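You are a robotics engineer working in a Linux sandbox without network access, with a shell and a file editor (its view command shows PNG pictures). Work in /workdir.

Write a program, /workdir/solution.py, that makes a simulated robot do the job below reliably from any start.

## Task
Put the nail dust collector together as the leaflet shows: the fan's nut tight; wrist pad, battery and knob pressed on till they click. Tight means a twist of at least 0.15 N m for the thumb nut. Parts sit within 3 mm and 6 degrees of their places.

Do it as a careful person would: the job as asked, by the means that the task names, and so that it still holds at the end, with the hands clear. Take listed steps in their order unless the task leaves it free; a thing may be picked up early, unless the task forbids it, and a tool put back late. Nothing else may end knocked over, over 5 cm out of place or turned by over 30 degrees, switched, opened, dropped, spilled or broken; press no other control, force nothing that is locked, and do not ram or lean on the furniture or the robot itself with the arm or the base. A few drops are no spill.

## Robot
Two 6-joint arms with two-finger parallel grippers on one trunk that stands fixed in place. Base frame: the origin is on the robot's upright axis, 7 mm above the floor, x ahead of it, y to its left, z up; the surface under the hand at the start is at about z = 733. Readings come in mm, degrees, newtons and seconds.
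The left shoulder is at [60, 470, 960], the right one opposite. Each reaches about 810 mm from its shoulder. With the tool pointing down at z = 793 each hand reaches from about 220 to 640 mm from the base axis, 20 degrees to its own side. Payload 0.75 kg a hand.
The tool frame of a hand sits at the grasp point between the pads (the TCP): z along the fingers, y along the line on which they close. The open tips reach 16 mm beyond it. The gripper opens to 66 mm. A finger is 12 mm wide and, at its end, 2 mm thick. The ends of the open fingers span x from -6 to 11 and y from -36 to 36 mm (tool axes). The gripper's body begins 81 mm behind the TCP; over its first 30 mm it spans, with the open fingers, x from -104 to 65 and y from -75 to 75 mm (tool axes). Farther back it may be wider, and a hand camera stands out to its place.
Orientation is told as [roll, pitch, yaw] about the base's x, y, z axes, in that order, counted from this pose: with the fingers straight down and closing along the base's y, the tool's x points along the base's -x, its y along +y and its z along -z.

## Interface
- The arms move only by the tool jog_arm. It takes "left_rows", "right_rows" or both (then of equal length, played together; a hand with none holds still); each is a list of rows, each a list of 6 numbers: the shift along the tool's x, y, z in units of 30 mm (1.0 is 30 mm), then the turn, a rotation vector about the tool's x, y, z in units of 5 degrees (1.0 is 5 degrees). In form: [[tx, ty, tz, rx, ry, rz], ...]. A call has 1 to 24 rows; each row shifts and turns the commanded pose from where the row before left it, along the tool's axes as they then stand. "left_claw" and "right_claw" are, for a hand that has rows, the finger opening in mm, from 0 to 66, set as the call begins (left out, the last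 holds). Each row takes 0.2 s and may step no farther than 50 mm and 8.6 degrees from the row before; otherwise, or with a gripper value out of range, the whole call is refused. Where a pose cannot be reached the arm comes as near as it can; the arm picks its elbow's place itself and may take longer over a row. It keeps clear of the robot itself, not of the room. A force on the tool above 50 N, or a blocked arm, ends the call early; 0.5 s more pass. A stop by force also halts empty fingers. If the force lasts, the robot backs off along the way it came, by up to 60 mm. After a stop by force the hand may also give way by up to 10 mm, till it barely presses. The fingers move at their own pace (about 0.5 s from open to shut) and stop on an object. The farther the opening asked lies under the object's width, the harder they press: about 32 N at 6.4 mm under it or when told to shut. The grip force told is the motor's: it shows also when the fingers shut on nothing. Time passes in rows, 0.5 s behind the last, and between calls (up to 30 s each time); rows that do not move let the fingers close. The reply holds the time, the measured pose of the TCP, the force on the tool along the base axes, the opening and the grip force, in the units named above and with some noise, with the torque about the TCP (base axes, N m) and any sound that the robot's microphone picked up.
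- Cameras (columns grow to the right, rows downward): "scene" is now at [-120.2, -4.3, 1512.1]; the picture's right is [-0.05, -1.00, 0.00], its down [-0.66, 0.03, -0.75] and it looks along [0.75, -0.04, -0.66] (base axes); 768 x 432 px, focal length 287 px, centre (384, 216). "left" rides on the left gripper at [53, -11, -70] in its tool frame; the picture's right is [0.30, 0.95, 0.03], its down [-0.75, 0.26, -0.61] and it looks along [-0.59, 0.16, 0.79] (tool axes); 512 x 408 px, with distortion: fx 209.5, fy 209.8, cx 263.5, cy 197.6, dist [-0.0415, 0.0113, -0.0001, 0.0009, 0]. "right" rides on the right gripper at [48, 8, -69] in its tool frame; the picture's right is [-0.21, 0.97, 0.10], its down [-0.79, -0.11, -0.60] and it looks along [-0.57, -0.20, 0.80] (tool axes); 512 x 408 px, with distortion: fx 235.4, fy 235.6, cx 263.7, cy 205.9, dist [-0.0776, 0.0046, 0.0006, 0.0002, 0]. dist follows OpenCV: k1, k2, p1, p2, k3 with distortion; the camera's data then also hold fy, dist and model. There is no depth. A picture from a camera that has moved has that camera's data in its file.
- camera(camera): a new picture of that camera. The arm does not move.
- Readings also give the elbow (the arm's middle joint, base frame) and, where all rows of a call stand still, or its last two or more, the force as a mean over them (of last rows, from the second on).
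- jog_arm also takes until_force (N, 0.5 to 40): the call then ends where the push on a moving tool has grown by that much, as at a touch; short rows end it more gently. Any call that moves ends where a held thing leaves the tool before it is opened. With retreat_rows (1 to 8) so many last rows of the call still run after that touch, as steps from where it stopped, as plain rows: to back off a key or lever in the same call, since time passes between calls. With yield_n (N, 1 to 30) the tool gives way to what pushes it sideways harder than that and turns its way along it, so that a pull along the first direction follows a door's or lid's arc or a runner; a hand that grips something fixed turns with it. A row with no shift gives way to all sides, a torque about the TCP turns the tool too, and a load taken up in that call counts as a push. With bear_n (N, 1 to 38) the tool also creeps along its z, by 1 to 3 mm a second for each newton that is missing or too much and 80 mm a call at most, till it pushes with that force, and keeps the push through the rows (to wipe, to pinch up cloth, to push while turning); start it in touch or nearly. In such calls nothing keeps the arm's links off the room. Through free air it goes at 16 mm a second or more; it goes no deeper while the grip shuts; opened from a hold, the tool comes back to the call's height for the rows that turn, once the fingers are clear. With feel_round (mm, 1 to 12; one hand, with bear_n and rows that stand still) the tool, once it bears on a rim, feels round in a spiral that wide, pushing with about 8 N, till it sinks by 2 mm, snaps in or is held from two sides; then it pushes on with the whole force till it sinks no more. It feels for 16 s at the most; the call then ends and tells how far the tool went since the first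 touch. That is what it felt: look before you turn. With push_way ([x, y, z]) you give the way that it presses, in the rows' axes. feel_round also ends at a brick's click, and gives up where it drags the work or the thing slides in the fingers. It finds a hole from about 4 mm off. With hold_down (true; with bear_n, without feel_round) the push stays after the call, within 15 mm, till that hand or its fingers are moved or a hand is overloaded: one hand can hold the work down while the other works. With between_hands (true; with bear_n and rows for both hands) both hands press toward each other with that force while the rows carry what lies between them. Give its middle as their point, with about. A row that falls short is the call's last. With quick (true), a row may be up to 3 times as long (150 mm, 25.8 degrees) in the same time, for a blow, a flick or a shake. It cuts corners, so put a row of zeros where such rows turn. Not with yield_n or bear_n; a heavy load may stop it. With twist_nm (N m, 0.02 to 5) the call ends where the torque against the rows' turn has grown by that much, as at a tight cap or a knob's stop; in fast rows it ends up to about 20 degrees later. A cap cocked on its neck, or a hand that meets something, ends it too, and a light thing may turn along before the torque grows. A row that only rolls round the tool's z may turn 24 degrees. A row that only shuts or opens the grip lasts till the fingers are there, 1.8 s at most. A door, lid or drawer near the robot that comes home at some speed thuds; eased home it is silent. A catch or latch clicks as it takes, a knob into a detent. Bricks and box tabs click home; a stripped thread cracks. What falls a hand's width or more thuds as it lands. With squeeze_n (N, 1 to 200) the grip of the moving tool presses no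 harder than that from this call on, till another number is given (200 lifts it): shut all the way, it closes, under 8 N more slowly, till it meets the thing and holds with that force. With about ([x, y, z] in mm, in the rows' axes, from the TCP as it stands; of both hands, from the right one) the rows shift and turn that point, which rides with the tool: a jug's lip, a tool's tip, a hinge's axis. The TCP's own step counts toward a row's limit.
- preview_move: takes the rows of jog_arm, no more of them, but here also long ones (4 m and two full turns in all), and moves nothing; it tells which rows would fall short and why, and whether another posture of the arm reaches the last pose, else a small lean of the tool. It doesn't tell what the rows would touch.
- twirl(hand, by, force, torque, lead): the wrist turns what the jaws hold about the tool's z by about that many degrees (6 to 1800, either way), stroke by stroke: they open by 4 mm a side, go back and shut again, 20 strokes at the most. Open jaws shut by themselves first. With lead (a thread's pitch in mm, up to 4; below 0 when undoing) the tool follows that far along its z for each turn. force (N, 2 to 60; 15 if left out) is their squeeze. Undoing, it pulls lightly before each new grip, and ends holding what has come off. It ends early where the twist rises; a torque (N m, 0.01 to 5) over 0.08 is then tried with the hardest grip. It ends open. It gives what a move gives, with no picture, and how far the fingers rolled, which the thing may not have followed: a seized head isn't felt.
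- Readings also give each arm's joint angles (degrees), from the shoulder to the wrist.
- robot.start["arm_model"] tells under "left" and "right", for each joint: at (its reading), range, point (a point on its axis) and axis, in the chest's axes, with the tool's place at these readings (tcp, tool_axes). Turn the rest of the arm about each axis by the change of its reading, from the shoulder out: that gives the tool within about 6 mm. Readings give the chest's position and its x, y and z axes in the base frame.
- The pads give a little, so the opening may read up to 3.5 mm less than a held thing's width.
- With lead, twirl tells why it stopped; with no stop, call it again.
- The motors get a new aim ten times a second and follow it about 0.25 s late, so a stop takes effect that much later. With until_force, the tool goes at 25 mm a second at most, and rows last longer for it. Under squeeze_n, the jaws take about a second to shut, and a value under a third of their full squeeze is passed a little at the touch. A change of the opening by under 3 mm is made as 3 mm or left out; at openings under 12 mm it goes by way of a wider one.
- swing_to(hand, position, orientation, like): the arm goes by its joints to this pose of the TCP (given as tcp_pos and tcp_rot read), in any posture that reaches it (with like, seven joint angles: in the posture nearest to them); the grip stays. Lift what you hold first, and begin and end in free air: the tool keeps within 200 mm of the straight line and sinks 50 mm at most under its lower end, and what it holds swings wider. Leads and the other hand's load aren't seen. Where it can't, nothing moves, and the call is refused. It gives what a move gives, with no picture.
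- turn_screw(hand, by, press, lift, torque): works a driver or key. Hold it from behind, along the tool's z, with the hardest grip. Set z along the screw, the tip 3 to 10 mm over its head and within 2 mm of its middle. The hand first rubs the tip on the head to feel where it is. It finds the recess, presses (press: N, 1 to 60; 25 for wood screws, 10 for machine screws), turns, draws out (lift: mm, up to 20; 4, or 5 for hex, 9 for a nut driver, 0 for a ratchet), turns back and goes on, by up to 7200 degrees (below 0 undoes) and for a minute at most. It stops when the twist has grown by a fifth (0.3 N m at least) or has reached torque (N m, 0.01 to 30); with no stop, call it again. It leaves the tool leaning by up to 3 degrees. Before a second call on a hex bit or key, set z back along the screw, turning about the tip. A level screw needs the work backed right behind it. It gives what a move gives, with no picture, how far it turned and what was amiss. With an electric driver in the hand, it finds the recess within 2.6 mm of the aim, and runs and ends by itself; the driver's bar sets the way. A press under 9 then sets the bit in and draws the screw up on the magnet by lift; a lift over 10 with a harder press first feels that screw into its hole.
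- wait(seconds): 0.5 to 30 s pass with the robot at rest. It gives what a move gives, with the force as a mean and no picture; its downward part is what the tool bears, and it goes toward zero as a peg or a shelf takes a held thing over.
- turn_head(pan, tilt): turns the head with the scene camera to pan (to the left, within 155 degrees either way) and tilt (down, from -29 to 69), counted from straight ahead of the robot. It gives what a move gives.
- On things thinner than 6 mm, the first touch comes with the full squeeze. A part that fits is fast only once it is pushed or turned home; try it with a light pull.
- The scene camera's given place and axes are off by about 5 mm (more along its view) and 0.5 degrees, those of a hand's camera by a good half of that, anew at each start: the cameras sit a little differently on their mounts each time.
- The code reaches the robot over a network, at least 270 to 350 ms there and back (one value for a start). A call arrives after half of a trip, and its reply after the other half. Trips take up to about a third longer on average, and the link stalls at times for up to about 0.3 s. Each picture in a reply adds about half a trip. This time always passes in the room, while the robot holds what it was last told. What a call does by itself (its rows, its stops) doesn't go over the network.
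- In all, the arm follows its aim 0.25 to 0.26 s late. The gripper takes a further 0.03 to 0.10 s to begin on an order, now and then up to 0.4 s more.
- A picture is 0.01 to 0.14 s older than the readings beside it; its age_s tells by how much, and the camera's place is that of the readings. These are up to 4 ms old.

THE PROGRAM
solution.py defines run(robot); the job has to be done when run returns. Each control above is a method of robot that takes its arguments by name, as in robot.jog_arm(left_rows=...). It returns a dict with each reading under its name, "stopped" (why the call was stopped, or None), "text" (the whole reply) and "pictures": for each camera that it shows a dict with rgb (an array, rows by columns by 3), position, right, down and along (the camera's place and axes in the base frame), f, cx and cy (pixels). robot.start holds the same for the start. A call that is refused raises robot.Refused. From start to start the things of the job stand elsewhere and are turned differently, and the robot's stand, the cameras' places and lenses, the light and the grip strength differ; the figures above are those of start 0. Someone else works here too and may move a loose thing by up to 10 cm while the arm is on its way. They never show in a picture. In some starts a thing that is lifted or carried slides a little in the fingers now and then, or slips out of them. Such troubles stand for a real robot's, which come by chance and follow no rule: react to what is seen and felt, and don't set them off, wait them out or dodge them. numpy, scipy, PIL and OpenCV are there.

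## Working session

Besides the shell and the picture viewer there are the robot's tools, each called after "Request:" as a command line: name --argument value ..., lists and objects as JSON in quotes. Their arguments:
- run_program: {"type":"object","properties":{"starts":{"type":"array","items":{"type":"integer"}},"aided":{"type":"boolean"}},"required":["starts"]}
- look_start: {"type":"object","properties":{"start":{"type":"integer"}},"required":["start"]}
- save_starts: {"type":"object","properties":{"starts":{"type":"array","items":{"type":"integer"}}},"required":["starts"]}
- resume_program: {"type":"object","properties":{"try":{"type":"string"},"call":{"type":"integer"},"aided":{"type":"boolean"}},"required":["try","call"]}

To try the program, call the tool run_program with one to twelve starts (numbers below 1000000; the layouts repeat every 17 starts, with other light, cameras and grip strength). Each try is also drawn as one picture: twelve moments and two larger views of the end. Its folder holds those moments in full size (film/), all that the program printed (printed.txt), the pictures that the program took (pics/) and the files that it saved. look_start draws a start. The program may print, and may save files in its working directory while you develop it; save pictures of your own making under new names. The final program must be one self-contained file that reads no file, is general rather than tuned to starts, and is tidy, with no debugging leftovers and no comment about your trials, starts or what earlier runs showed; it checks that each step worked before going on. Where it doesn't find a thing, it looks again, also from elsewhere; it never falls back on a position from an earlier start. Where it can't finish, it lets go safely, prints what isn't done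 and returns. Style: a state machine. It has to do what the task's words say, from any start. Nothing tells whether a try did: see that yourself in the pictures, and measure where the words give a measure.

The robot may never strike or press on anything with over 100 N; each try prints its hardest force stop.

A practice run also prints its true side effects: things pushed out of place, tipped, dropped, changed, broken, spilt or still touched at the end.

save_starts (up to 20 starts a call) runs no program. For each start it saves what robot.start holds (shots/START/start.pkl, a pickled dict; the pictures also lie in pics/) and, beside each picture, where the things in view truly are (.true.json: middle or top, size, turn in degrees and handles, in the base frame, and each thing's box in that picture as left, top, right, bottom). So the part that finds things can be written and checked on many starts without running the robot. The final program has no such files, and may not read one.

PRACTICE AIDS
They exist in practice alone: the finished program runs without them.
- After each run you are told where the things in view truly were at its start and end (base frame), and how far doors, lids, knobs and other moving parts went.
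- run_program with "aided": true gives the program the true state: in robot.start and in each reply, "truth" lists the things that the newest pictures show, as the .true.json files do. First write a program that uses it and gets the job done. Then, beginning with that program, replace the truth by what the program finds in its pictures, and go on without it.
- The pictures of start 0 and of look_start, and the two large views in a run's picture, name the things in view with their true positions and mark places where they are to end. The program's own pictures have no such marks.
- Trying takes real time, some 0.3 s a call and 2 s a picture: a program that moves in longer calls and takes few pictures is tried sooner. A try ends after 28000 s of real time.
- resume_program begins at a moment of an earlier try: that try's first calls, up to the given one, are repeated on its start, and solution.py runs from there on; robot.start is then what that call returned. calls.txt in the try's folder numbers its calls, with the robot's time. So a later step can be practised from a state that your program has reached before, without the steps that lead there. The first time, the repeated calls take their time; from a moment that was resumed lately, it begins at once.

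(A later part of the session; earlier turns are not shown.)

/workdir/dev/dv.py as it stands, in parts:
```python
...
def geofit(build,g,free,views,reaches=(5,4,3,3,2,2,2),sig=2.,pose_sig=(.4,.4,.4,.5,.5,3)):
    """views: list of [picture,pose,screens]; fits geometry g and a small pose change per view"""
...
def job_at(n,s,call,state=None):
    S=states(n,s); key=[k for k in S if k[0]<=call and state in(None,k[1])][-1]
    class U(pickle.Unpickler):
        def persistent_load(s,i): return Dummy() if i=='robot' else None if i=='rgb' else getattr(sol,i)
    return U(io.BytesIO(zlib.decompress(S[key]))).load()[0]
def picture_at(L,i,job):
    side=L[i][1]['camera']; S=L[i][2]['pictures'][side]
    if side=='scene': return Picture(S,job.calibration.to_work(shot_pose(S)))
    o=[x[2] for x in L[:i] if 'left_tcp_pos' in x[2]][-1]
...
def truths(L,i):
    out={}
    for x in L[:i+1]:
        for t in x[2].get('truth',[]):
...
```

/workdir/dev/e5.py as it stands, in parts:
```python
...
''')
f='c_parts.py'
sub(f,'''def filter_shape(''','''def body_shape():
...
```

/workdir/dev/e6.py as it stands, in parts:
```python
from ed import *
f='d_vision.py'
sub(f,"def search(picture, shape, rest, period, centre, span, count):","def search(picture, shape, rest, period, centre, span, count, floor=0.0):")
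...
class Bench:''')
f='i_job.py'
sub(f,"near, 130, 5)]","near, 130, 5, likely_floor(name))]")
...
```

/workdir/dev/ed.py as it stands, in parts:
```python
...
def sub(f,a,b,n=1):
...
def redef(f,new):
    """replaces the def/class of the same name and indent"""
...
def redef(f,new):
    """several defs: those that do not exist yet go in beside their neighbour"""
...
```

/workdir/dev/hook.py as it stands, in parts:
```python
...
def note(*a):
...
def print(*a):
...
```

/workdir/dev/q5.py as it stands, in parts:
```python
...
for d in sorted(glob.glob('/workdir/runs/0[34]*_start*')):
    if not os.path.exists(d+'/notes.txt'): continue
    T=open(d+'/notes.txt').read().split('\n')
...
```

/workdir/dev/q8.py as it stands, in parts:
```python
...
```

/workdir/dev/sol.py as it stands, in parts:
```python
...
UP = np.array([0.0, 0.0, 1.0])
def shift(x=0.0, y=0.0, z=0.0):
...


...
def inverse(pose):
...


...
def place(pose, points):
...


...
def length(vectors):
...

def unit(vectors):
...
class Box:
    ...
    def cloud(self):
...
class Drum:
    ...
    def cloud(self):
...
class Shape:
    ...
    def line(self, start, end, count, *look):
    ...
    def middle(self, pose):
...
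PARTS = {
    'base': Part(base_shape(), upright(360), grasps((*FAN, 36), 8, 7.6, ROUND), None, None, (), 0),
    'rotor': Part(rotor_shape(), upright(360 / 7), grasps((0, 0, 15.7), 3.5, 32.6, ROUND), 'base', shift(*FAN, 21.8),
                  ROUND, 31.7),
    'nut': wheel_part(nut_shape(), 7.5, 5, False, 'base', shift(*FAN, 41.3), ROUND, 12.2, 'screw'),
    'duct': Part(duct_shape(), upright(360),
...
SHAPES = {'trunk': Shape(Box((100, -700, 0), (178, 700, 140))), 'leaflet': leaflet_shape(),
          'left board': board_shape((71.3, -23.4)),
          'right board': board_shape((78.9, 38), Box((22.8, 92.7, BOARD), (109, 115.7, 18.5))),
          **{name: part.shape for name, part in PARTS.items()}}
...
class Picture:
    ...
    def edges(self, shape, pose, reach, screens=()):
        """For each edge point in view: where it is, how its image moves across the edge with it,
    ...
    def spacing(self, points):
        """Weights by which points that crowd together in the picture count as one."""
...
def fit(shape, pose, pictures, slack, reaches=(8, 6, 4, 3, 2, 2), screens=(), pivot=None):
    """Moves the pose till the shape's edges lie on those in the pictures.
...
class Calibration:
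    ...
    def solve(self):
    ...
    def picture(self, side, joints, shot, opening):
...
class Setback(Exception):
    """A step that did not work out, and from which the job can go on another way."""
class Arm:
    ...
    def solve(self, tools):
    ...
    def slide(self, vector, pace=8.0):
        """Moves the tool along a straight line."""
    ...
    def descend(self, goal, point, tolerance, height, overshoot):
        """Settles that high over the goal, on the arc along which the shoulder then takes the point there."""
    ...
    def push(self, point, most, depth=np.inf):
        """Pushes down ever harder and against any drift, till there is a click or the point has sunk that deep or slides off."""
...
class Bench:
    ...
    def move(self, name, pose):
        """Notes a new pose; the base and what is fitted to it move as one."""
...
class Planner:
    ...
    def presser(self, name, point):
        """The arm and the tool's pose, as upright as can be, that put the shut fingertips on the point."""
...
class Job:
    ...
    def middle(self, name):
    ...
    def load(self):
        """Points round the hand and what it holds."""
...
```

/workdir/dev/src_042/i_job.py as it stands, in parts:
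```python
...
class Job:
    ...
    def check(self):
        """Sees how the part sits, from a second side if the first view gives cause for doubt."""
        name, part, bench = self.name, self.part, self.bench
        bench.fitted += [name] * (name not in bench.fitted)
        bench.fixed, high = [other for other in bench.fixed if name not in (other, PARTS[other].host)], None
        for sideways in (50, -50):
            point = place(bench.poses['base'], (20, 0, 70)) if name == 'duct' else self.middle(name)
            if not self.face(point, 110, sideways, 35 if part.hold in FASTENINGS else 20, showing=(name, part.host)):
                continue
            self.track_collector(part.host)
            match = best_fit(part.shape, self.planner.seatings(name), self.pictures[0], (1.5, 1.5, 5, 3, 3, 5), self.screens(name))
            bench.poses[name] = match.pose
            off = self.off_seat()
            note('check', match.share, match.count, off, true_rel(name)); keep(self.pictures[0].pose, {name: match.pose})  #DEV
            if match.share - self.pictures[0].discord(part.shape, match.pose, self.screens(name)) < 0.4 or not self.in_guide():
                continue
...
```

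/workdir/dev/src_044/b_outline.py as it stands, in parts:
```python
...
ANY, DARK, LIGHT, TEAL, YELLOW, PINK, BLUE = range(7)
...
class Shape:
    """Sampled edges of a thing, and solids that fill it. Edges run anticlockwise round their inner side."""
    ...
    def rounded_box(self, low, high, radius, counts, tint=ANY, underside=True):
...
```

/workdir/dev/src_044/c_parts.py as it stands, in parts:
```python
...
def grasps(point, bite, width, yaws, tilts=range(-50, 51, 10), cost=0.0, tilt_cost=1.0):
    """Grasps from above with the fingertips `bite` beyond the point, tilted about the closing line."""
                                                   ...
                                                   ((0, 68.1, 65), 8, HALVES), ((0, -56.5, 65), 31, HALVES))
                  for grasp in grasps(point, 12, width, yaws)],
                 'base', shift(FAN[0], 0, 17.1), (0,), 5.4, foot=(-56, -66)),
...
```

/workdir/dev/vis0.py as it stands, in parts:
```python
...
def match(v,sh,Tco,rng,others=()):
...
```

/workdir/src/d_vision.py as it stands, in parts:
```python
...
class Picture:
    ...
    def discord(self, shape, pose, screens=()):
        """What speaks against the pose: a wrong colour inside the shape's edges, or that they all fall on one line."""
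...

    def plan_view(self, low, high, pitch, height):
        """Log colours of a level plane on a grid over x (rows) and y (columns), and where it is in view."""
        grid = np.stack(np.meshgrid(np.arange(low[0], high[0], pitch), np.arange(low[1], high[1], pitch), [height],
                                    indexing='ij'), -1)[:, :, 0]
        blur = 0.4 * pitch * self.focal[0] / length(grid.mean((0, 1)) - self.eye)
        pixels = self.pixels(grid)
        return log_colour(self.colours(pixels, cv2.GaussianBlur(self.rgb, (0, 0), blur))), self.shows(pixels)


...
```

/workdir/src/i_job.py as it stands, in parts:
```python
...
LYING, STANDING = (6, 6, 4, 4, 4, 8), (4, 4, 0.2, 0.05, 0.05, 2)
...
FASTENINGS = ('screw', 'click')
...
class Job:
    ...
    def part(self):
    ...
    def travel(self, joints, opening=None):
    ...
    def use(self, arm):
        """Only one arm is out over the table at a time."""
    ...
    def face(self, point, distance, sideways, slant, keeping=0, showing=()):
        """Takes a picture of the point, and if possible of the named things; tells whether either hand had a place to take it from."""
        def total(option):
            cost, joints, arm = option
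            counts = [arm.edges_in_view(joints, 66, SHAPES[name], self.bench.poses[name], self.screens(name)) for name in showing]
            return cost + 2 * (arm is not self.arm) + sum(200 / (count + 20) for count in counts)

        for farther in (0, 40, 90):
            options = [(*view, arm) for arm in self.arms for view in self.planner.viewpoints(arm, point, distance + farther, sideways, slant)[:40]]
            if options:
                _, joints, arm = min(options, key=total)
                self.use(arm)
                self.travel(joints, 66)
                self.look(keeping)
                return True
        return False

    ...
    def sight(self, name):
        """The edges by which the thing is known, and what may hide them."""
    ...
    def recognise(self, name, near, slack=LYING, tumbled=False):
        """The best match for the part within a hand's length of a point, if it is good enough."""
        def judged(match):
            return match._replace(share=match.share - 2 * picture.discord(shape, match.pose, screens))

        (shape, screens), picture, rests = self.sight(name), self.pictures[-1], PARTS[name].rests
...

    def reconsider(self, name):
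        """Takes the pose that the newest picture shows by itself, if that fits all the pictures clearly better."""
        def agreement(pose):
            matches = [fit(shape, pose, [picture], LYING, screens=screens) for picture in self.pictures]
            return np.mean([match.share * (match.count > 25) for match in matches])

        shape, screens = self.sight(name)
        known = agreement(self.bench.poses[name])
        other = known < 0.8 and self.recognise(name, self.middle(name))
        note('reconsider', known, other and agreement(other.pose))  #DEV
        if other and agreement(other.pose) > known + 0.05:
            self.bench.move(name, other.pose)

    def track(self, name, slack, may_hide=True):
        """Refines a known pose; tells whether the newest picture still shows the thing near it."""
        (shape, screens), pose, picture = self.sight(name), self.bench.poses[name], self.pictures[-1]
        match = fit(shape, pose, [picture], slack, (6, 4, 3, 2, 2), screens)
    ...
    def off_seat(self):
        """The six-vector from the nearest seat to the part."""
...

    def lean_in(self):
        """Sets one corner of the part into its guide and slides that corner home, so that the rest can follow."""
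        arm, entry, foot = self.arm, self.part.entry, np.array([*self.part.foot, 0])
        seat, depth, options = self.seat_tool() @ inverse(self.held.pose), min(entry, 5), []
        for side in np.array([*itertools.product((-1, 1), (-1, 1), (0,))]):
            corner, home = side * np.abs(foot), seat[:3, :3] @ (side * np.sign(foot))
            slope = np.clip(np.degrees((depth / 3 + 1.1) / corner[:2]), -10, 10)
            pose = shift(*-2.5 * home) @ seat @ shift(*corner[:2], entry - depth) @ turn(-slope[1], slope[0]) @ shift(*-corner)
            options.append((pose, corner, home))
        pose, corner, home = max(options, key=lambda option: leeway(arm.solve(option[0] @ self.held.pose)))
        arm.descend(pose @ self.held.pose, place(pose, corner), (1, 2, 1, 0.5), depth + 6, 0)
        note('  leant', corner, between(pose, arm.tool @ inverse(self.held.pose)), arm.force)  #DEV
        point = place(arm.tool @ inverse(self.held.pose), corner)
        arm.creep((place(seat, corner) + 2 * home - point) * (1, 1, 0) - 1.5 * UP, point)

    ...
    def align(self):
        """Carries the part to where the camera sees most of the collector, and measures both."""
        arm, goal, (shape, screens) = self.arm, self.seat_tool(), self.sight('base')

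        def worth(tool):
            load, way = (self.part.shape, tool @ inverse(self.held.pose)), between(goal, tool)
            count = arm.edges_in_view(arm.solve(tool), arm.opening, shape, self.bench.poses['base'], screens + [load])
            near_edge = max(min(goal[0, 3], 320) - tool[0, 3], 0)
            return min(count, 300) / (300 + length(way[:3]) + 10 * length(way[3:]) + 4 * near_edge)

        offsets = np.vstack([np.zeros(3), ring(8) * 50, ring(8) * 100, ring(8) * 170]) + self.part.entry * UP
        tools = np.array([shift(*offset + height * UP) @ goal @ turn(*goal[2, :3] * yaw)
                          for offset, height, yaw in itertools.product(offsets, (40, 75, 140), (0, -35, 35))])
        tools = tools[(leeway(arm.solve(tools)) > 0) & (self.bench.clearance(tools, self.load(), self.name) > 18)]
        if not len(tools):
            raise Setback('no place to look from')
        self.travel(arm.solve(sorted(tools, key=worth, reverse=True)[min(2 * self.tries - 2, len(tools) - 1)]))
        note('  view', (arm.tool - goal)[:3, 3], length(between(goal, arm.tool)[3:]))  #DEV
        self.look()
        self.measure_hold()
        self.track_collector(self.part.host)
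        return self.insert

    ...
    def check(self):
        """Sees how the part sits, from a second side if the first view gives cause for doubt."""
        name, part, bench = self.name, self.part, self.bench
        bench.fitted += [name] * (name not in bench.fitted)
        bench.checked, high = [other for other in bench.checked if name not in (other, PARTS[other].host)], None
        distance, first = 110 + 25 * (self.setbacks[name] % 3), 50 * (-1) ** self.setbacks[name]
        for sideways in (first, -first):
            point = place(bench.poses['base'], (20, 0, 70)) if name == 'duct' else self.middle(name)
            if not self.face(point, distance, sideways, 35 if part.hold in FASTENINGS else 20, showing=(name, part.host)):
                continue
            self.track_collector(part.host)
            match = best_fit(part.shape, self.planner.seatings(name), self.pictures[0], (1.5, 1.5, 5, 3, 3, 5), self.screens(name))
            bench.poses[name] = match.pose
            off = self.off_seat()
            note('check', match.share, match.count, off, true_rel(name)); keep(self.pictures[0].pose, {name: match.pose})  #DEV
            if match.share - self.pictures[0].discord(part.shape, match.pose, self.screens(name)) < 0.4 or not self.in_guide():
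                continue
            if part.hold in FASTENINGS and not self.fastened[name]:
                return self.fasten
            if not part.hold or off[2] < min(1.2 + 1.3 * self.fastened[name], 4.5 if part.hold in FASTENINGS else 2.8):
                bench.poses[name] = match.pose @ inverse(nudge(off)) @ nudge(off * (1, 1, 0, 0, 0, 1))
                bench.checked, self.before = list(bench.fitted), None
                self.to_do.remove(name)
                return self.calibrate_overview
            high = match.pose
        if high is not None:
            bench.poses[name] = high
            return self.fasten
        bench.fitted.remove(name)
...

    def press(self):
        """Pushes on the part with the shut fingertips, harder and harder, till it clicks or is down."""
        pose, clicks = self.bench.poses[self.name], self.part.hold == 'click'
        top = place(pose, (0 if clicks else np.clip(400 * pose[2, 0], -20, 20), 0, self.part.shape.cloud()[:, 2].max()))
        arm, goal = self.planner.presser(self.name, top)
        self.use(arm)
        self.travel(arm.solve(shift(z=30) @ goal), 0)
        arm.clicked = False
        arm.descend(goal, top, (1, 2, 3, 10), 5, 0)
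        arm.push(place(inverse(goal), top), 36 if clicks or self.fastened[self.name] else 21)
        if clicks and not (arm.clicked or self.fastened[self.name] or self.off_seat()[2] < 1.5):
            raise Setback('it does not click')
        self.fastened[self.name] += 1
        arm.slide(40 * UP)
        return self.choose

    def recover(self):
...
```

View /workdir/pics/a.png

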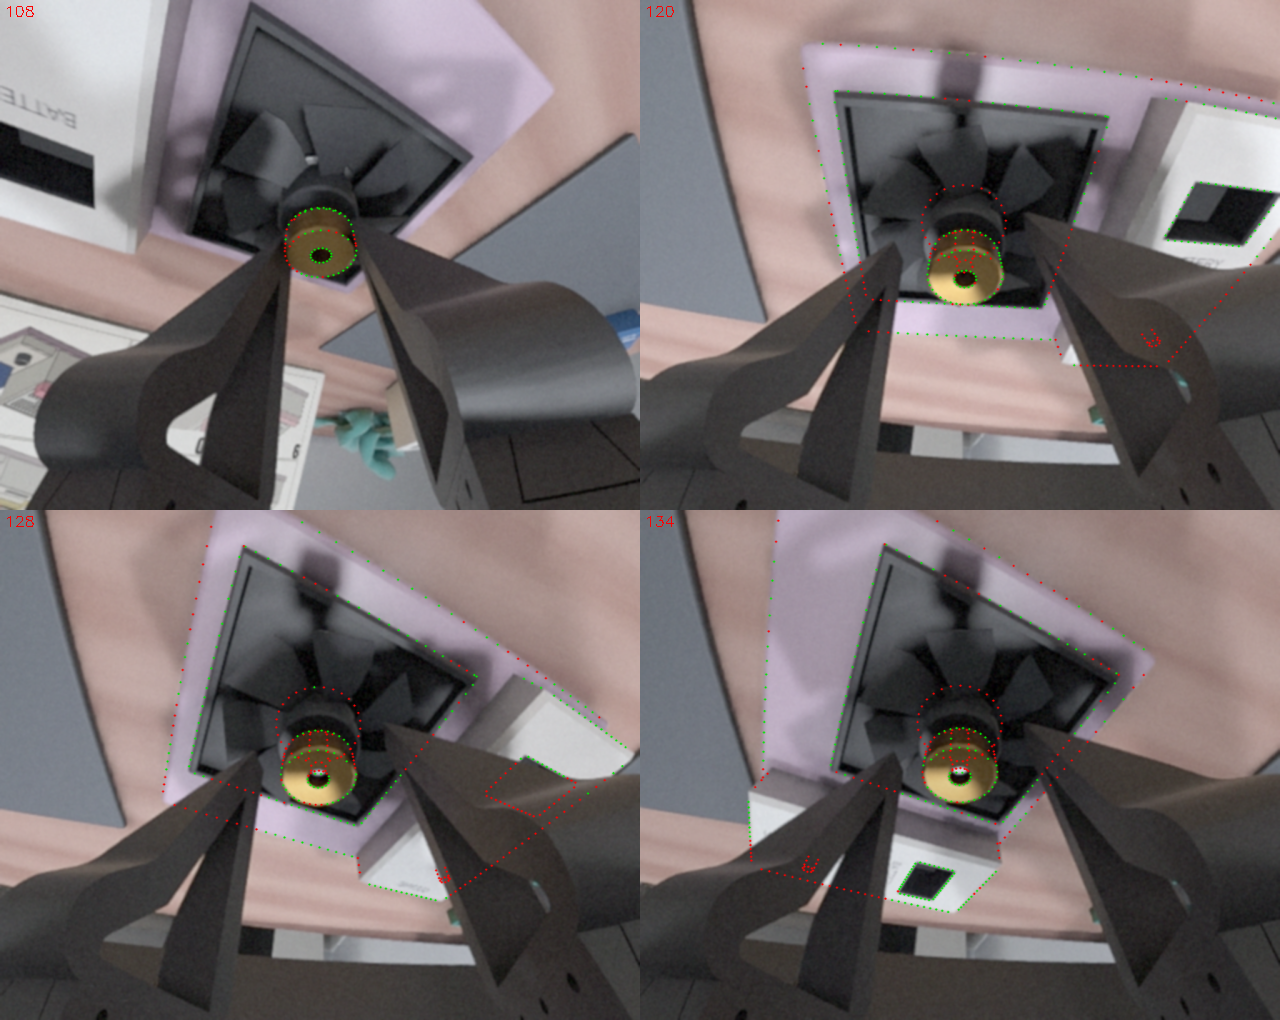

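```bash
cd /workdir/dev && cat hook.py | head -60; ls /workdir/runs | cut -c1-3 | uniq -c | tail -12; cat > q9.py <<'E'
from dv import *
import glob,re
rows=[]
for d in sorted(glob.glob('/workdir/runs/04[3-7]_start*')):
    n,s=int(d.split('/')[-1][:3]),d.split('start')[-1]
    try: L=load(n,s); J=job_at(n,s,9999)
    except Exception as e: continue
    for l in open(d+'/notes.txt'):
        m=re.match(r'\s*(\d+) recognise ([a-z ]+) (-?[\d.]+) (\d+) (\d+)',l)
        if not m or float(m[3])<.52 or m[2]=='base': continue
        i,name=int(m[1]),m[2]
        if int(m[4])<min(.45*int(m[5]),110): continue
        M=[(c,p[name]) for c,p in L[i][2].get('marks',[]) if name in p]
        if not M: continue
        pic=picture_at(L,i,J); pic.pose=M[0][0]; T=M[0][1]
        P,S,o,c=pic.edges(SHAPES[name],T,2)
        ok=(abs(o)<np.maximum(.8,.4*length(S)))&(c>.1)
        lop=length(np.average(unit(S[ok]),0,pic.spacing(P)[ok]))
        t=truths(L,i).get(name)
        if t is None: continue
        e=length(SHAPES[name].middle(T)[:2]-t['centre'][:2])
        rows.append((name,e<30,lop,n,s,i,float(m[3])))
for name in PARTS:
    for good in (True,False):
        v=np.array([r[2] for r in rows if r[0]==name and r[1]==good])
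        if len(v): print(name,good,len(v),np.percentile(v,[5,25,50,75,95,100]))
print([r for r in rows if r[1] and r[2]>.55])
E
python q9.py
```

```text
import pickle, time, traceback
np.set_printoptions(precision=1, suppress=True, linewidth=200)
LOG, NOTES, TRUTH = [], [], {}
def note(*a):
    NOTES.append('%d ' % (len(LOG) - 1) + ' '.join('%.2f' % x if isinstance(x, float) else str(x) for x in a))
def keep(*a): LOG[-1][2].setdefault('marks', []).append(a)
def true(name): return next((t for n, t in TRUTH.items() if name.split()[0] in n.split() and 'board' not in n), None)
def true_rel(name, host='base'):
    t, b = true(name), true(host)
    if not t or not b: return None
    s = true('base')['size'][0] / 208
    return 'TRUE', spin(2, -b['yaw']) @ (np.array(t['centre']) - [*b['centre'][:2], b['foot_top_z'][0]]) / s, (t['yaw'] - b['yaw'] + 180) % 360 - 180, t['tilt']
class Tap:
    def __init__(s, r): s.r = r; s.start = r.start; s.Refused = r.Refused; s.add('start', {}, r.start)
    def add(s, n, k, o):
        LOG.append((n, k, o))
        for t in o.get('truth') or (): TRUTH[t['name']] = t
    def __getattr__(s, n):
        def f(**k):
            try: o = getattr(s.r, n)(**k)
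            except s.Refused as e: note('REFUSED', n, e); raise
            s.add(n, k, o); return o
        return f
main = run
_print = print
def print(*a):
    if not NOTES or "assembled" in a[0] or "Not done" in a[0] or "Error" in a[0]: _print(*a)
def run(robot):
    t = time.process_time()
    try: main(Tap(robot))
    except Exception: note(traceback.format_exc()); print(traceback.format_exc()[-600:])
    note('cpu', time.process_time() - t)
    pickle.dump(LOG, open('log.pkl', 'wb')); pickle.dump(STATES, open('states.pkl', 'wb')); open('notes.txt', 'w').write('\n'.join(NOTES) + '\n')
import io, zlib
STATES = {}
class P(pickle.Pickler):
    def persistent_id(s, o):
        if isinstance(o, Tap): return 'robot'
        if isinstance(o, type) and globals().get(o.__name__) is o: return o.__name__
        if isinstance(o, np.ndarray) and o.ndim == 3 and o.shape[0] > 400 and o.shape[1] > 400: return 'rgb'
def snapshot(job, state):
    b = io.BytesIO(); P(b).dump((job, state.__name__, TRUTH)); STATES[len(LOG) - 1, state.__name__] = zlib.compress(b.getvalue(), 1)
def restore(robot, folder, call, state):
    class U(pickle.Unpickler):
        def persistent_load(s, i): return robot if i == 'robot' else np.zeros((408, 512, 3), np.float32) if i == 'rgb' else globals()[i]
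    job, state, truth = U(io.BytesIO(zlib.decompress(pickle.load(open(f'/workdir/runs/{folder}/states.pkl', 'rb'))[call, state]))).load()
    TRUTH.update(truth); job.pictures = []
    class R: start = pickle.load(open('/workdir/shots/0/start.pkl', 'rb'))
    new = Job(R)
    for a, b in zip([job, job.bench, job.planner, job.calibration] + job.arms, [new, new.bench, new.planner, new.calibration] + new.arms): a.__dict__ = {**b.__dict__, **a.__dict__}
    return job
      1 036
      1 037
      6 038
      8 039
      8 040
      8 041
      6 042
      4 043
     12 044
      8 045
      1 046
     12 047
rotor True 71 [0.08 0.1  0.13 0.18 0.23 0.26]
nut True 78 [0.06 0.08 0.11 0.16 0.24 0.53]
nut False 1 [0.13 0.13 0.13 0.13 0.13 0.13]
duct True 48 [0.15 0.16 0.17 0.19 0.25 0.45]
duct False 2 [0.48 0.51 0.54 0.57 0.59 0.6 ]
teal filter True 43 [0.1  0.15 0.17 0.22 0.23 0.29]
yellow filter True 50 [0.11 0.16 0.2  0.23 0.27 0.28]
yellow filter False 16 [0.14 0.23 0.29 0.37 0.71 0.91]
grille True 43 [0.08 0.09 0.09 0.09 0.13 0.26]
grille False 2 [0.06 0.08 0.12 0.15 0.18 0.18]
pad True 155 [0.08 0.11 0.17 0.3  0.59 0.78]
pad False 45 [0.09 0.23 0.72 0.9  1.   1.  ]
battery True 69 [0.11 0.13 0.15 0.19 0.31 0.79]
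knob True 68 [0.07 0.07 0.08 0.17 0.32 0.4 ]
knob False 2 [0.15 0.22 0.3  0.38 0.45 0.47]
[('battery', np.True_, np.float64(0.790670933774974), 44, '112', 536, 0.91), ('pad', np.True_, np.float64(0.5873020109987868), 44, '115', 702, 0.56), ('pad', np.True_, np.float64(0.7392481345193346), 44, '115', 1162, 0.53), ('pad', np.True_, np.float64(0.5901948433333212), 45, '115', 509, 0.53), ('pad', np.True_, np.float64(0.7834946861147616), 45, '115', 560, 0.52), ('pad', np.True_, np.float64(0.6002280978186476), 45, '115', 606, 0.54), ('pad', np.True_, np.float64(0.5558724941869657), 45, '115', 621, 0.6), ('pad', np.True_, np.float64(0.5999596254803434), 45, '115', 740, 0.66), ('pad', np.True_, np.float64(0.6771835652058052), 47, '123', 469, 0.55), ('pad', np.True_, np.float64(0.7172329714338487), 47, '123', 681, 0.53), ('pad', np.True_, np.float64(0.5646978485305715), 47, '123', 830, 0.59), ('pad', np.True_, np.float64(0.7804719446678969), 47, '125', 418, 0.55)]
```

```bash
cd /workdir/dev && cat ../src/b_outline.py | sed -n 1,200p | grep -n -A32 "def rounded_box"; cat > q10.py <<'E'
from dv import *
import glob,re
def build(l=57.7,w=13.4,lo=11,hi=32,r=7):
    shape = Shape(Box((-l+.3*r, -w+.3*r, lo+.3*r), (l-.3*r, w-.3*r, hi-.3*r)), Box((-28.7, -3.7, 0.4), (28.7, 3.7, 14)))
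    shape.rounded_box((-l, -w, lo), (l, w, hi), r, (22, 7, 4), PINK)
    shape.fine = True
    shape.rounded_box((-28.7, -3.7, 0.4), (28.7, 3.7, 13), 0.1, (12, 2, 3))
    return shape
views=[]
for d in sorted(glob.glob('/workdir/runs/04[47]_start*')):
    n,s=int(d.split('/')[-1][:3]),d.split('start')[-1]
    L=load(n,s); J=job_at(n,s,9999); k=0
    for l in open(d+'/notes.txt'):
        m=re.match(r'\s*(\d+) (recognise pad|track pad [\d.]+) (-?[\d.]+) (\d+) ',l)
        if not m or float(m[3])<.6 or int(m[4])<60: continue
        i=int(m[1]); M=[(c,p['pad']) for c,p in L[i][2].get('marks',[]) if 'pad' in p]
        pic=picture_at(L,i,J); pic.pose=M[-1][0]; views.append([pic,M[-1][1],()]); k+=1
        if k>=4: break
pickle.dump(views,open('/tmp/padviews.pkl','wb'))
print(len(views))
def score(**g):
    sh=build(**g); v=np.array([fit(sh,T,[p],(3,3,3,3,3,3),(4,3,2,2)).share for p,T,_ in views]); print(g,v.mean().round(3),np.percentile(v,[10,50]))
score()
for r in (6,8,9,10): score(r=r)
for r in (8,9,10): score(r=r,w=13.6,lo=10.8,hi=32.2,l=58)
g=geofit(build,dict(l=57.7,w=13.4,lo=11,hi=32,r=7),['l','w','lo','hi','r'],[list(v) for v in views],pose_sig=(1,1,1,2,2,3)); score(**g)
E
python q10.py
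```

```text
49:    def rounded_box(self, low, high, radius, counts, tint=ANY, underside=True):
50-        ends = {-1: np.array(low, float) + radius, 1: np.array(high, float) - radius}
51-        for i, side_j, side_k in itertools.product(range(3), (-1, 1), (-1, 1)):
52-            j, k = (i + 1) % 3, (i + 2) % 3
53-            quadrant = np.r_[side_j * np.eye(3)[j], side_k * np.eye(3)[k]]
54-            if underside or min(quadrant[2], quadrant[5]) >= 0:
55-                start, end = ends[-1].copy(), ends[1].copy()
56-                start[[j, k]] = end[[j, k]] = ends[side_j][j], ends[side_k][k]
57-                self.rod(start, end, counts[i], tint, radius, quadrant)
58-
59-    def hides(self, points, eye):
60-        return np.any([solid.hides(points, eye) for solid in self.solids], 0)
61-
62-    def distance(self, points):
63-        return np.min([solid.distance(points) for solid in self.solids], 0)
64-
65-    def cloud(self):
66-        return self.points
67-
68-    def middle(self, pose):
69-        cloud = self.cloud()
70-        return place(pose, (cloud.min(0) + cloud.max(0)) / 2)
71-
72-    def seen_from(self, pose, eye, screens=()):
73-        """Points, tangents and tints of the edges that show from the eye when the shape is at the pose.
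74-
75-        screens: pairs of a shape and its pose that may hide them."""
76-        eye = place(inverse(pose), eye)
77-        points, tangents, tints, radii, first, second, fine = np.split(self.samples, [3, 6, 7, 8, 11, 14], 1)
78-        toward = eye - points
79-        toward -= tangents * (toward * tangents).sum(1, keepdims=True)
80-        sine = np.minimum(radii / (length(toward)[:, None] + 1e-9), 1)
81-        outward = unit(toward) * sine + np.cross(tangents, unit(toward)) * np.sqrt(1 - sine ** 2)
82
{} 0.828 [0.64 0.83]
{'r': 6} 0.82 [0.66 0.8 ]
{'r': 8} 0.821 [0.61 0.83]
{'r': 9} 0.78 [0.56 0.8 ]
{'r': 10} 0.701 [0.53 0.71]
{'r': 8, 'w': 13.6, 'lo': 10.8, 'hi': 32.2, 'l': 58} 0.825 [0.65 0.81]
{'r': 9, 'w': 13.6, 'lo': 10.8, 'hi': 32.2, 'l': 58} 0.817 [0.61 0.82]
{'r': 10, 'w': 13.6, 'lo': 10.8, 'hi': 32.2, 'l': 58} 0.766 [0.55 0.77]
[0.92 1.   0.68 0.77 0.91 0.98 0.64 0.64 0.85 0.95 0.73 0.62 0.61 0.67 0.71 0.64 0.88 0.78 0.76 0.73 0.67 0.62 0.88 0.79 0.77 0.85 0.89 0.68 0.67 0.71 0.73 0.95 0.97
 0.86 0.91 0.98 1.   0.66 0.75 0.98 0.97 1.   0.94 0.95 0.91 0.94 0.98 1.   1.   0.68 0.76 0.54 0.83 0.83 0.77 0.89 1.   0.69 0.86 1.   0.79 0.86 0.78 0.89 0.6  0.7
 1.   0.89 0.94 0.85 0.8  0.82 0.68 0.69 0.95 0.86 0.8  0.78 0.92 0.65 0.65 0.77] l=57.7, w=13.3, lo=11.0, hi=31.9, r=6.7
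{'l': np.float64(57.723853952968064), 'w': np.float64(13.336652632298629), 'lo': np.float64(10.950108569917356), 'hi': np.float64(31.925619859842147), 'r': np.float64(6.744507512555143)} 0.825 [0.64 0.83]
```

```bash
cd /workdir/dev && cp -r ../src src_047 && cat > p.py <<'E'
from ed import *
sub('d_vision.py','''    def plan_view(self''','''    def one_sidedness(self, shape, pose, screens):
        """How much the matched edges all face the same way, as they do if the shape is merely laid along some line."""
        points, slopes, offsets, clarity = self.edges(shape, pose, 2, screens)
        weights = self.spacing(points) * (np.abs(offsets) < 1) * (clarity > 0.1)
        return length(weights @ unit(slopes)) / max(weights.sum(), 1)

    def plan_view(self''')
sub('i_job.py','''            return match._replace(share=match.share - 2 * picture.discord(shape, match.pose, screens))
''','''            doubt = 2 * picture.discord(shape, match.pose, screens) + max(picture.one_sidedness(shape, match.pose, screens) - 0.6, 0)
            return match._replace(share=match.share - doubt)
''')
redef('i_job.py','''    def reconsider(self, name):
        """Takes the pose that the newest picture shows by itself, if that fits all the pictures clearly better.

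        About as well is enough if it lies more like the part was last seen, or if the known one has just failed."""
        def agreement(pose):
            matches = [fit(shape, pose, [picture], LYING, screens=screens) for picture in self.pictures]
            return np.mean([match.share * (match.count > 25) for match in matches])

        (shape, screens), known = self.sight(name), self.bench.poses[name]
        other = agreement(known) < 0.8 and self.recognise(name, self.middle(name))
        note('reconsider', agreement(known), other and agreement(other.pose))  #DEV
        if other:
            favoured = (other.pose - known)[:3, 2] @ self.last_seen.get(name, known)[:3, 2] > 0.3 or len(self.misses[name]) % 2
            if agreement(other.pose) > agreement(known) + (-0.04 if favoured else 0.05):
                self.bench.move(name, other.pose)
''')
sub('i_job.py','''        for farther in (0, 40, 90):
''','''        sideways *= (-1) ** self.setbacks[self.name]
        distance += 15 * (self.setbacks[self.name] % 3)
        for farther in (0, 40, 90):
''')
sub('i_job.py','''        """Takes a picture of the point, and if possible of the named things; tells whether either hand had a place to take it from."""
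''','''        """Takes a picture of the point, and if possible of the named things; tells whether a hand had a place to take it from.

        The place varies with each setback, so that a misleading view does not come up again."""
''')
sub('i_job.py','''        distance, first = 110 + 25 * (self.setbacks[name] % 3), 50 * (-1) ** self.setbacks[name]
        for sideways in (first, -first):
''','''        for sideways in (50, -50):
''')
sub('i_job.py','self.face(point, distance, sideways, 35 if part.hold','self.face(point, 110, sideways, 35 if part.hold')
sub('i_job.py','''            if not part.hold or off[2] < min(1.2 + 1.3 * self.fastened[name], 4.5 if part.hold in FASTENINGS else 2.8):
''','''            if self.is_down():
''')
sub('i_job.py','''    def lean_in(self):''','''    def is_down(self):
        """Whether the part in its guide is low enough; the more often it has been fastened, the less the camera is believed."""
        off, times = self.off_seat(), self.fastened[self.name]
        if self.part.hold == 'friction':
            return off[2] + 0.3 * length(off[3:5]) < min(1.3 + 0.5 * times, 3.3)
        return not self.part.hold or off[2] < min(1.2 + 1.3 * times, 4.5)

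    def lean_in(self):''')
redef('i_job.py','''    def press(self):
        """Pushes on the part, or on its higher end, with the shut fingertips, harder and harder, till it clicks or is down."""
        pose, clicks, height = self.bench.poses[self.name], self.part.hold == 'click', self.off_seat()[2]
        top = place(pose, (0 if clicks else np.clip(800 * pose[2, 0], -30, 30), 0, self.part.shape.cloud()[:, 2].max()))
        arm, goal = self.planner.presser(self.name, top)
        self.use(arm)
        self.travel(arm.solve(shift(z=30) @ goal), 0)
        arm.clicked = False
        arm.descend(goal, top, (1, 2, 3, 10), 5, 0)
        arm.push(place(inverse(goal), top), 31 + 5 * min(self.rounds[len(self.to_do)], 3))
        if clicks and not (arm.clicked or self.fastened[self.name] or height < 1.5):
            raise Setback('it does not click')
        self.fastened[self.name] += int(clicks or height < 5)
        arm.slide(40 * UP)
        return self.choose
''')
sub('i_job.py','(40, 75, 140), (0, -35, 35))','(40, 75, 140), (0, -35, 35, -80, 80, -130, 130))')
sub('c_parts.py','for grasp in grasps(point, 12, width, yaws)]','for grasp in grasps(point, 12, width, yaws, range(-30, 51, 10))]')
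E
python p.py && python build.py hook.py && python q8.py | head -8 && cat all.sh reach.py | head -50
```

```text
499 503 {'name': 'pink wrist pad', 'centre': [266.0, 340.0, 756.0], 'size': [114.0, 27.0, 31.0], 'yaw': -59.0, 'tilt': 0, 'foot_top_z': [740.0, 771.0]}
   [286.61 353.66  12.32  63.01 -33.22 -53.7 ] joint 0.60 163 each ['0.79 83', '0.60 80'] tight ['0.78 83', '0.47 80'] [-0.7   1.47  1.78 -1.92 -0.25  0.95]
   [269.34 343.04   1.08   0.47  -0.11 120.24] joint 0.64 132 each ['0.52 66', '0.77 66'] tight ['0.57 66', '0.73 66'] [ 0.14  1.1   1.85 -0.03  0.48 -0.36]
519 521 {'name': 'pink wrist pad', 'centre': [266.0, 340.0, 756.0], 'size': [114.0, 27.0, 31.0], 'yaw': -59.0, 'tilt': 0, 'foot_top_z': [740.0, 771.0]}
   [287.45 352.68  21.66  64.26 -36.51 -51.23] joint 0.59 165 each ['0.70 85', '0.64 80'] tight ['0.71 85', '0.50 80'] [-0.89 -1.4   1.85 -0.01  0.06 -1.15]
   [269.37 343.13   0.91   0.    -0.   120.29] joint 0.65 124 each ['0.55 62', '0.79 66'] tight ['0.52 58', '0.79 66'] [ 0.35  1.02  1.49 -0.22 -0.63 -0.09]
536 538 {'name': 'pink wrist pad', 'centre': [266.0, 340.0, 756.0], 'size': [114.0, 27.0, 31.0], 'yaw': -59.0, 'tilt': 0, 'foot_top_z': [740.0, 771.0]}
   [287.42 352.52  16.72  62.31 -36.08 -51.53] joint 0.62 164 each ['0.75 85', '0.59 80'] tight ['0.69 85', '0.50 80'] [-1.78 -2.55  0.27 -1.2   0.15 -1.78]
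export OMP_NUM_THREADS=1; (python $1 0 1 2 3 4 5 6 7 8 > o1 2>&1 & python $1 9 10 11 12 13 14 15 16 > o2 2>&1; wait); cat o1 o2
from dv import *
import json,sys,time,os
def things(s):
    out={}
    for f in sorted(glob.glob(f'/workdir/shots/{s}/pics/*.true.json')):
        t=json.load(open(f)); t=t.get('things',t) if isinstance(t,dict) else t
        for x in t:
            for k in KEY:
                if k in x['name'].split() and 'board' not in x['name'] and 'towel' not in x['name']: out[KEY[k]]=x
    return out
def cached(s):
    f=f'/workdir/dev/lay{s}.pkl'
    if not os.path.exists(f):
        D=[d for d in sorted(glob.glob('/workdir/runs/*')) if int(d.split('start')[1])%17==s and int(d.split('/')[-1][:3]) in(4,9,17,18,24,32) and os.path.exists(d+'/log.pkl')]; T=things(s)
        if D:
            L=pickle.load(open(D[-1]+'/log.pkl','rb')); o=[x[2] for x in L if x[0]=='camera' and x[1]['camera']=='scene'][0]; st=L[0][2]
            T.update({KEY[k]:x for x in o['truth'] for k in KEY if k in x['name'].split() and 'board' not in x['name'] and 'towel' not in x['name']})
        else: o=st=pickle.load(open(f'/workdir/shots/{s}/start.pkl','rb'))
        pickle.dump((st,o['pictures']['scene'],T),open(f,'wb'))
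    return pickle.load(open(f,'rb'))
def setup(s):
    r=Dummy(); r.start,shot,T=cached(s); job=Job(r); c=job.calibration; b=job.bench
    v=np.zeros(38); v[0]=(T['base']['foot_top_z'][0]-735)/12; v[1]=(T['base']['size'][0]/208-1)/.03; c.adopt(v)
    b.overview=Picture(shot,c.to_work(shot_pose(shot))); b.survey(); err=[]
    for n,t in T.items():
        rest=PARTS[n].rests[1 if n=='pad' and t['tilt']>45 and len(PARTS[n].rests)>1 else 0].pose
        cl=place(rest,SHAPES[n].cloud()); mid=(cl.max(0)+cl.min(0))/2
        P=c.to_work(shift(*t['centre']))@turn(z=t['yaw'])@shift(*-mid)@rest
        if n not in b.poses or length(SHAPES[n].middle(P)-SHAPES[n].middle(b.poses[n]))>30: err.append(n)
        b.poses[n]=P
    b.fitted.append('base'); job.err=err; del b.poses['clutter'],b.poses['wall']; b.map_clutter(); b.map_wall(); job.to_do.pop()
    for a in job.arms: a.joints=a.aim=a.home
    return job
def play(job):
    out=[]; b=job.bench
    for _ in range(20):
        if not job.to_do: break
        job.stops=None; job.name=job.to_do[0]
        try:
            if 'nut' in job.to_do and job.planner.base_too_far(): job.make_room()
            job.prepare(); p=job.plan; job.arm,job.held=p.arm,p.grasp; n=job.name
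            for k in range(4):
                t0=arccos(-(b.poses[n]@skewed(p.grasp,p.skew,b.poses[n][2,:3]))[2,2]); st=job.best_stop(job.stops); pose=st.pose
                out.append(f"{n[:4]}{dict(seat='',table='*',air='^')[st.kind]}:{p.arm.side[0]}{p.cost:.0f}"+(f"/{t0:.0f}>{arccos(-(pose@p.grasp.pose)[2,2]):.0f}" if t0>25 or n=='battery' or st.kind=='air' else '')+(f"S{p.skew[0]},{p.skew[1]}" if abs(p.skew[0])>7 or abs(p.skew[1])>12 else '')+(f"w{p.grasp.width}" if p.grasp.width in(4,34) else ''))
                b.move(n,pose)
                if st.kind!='air': break
                p=st.taker; job.arm,job.held=p.arm,p.grasp
            if st.kind=='seat':
                b.fitted.append(n); job.to_do.remove(n)
```

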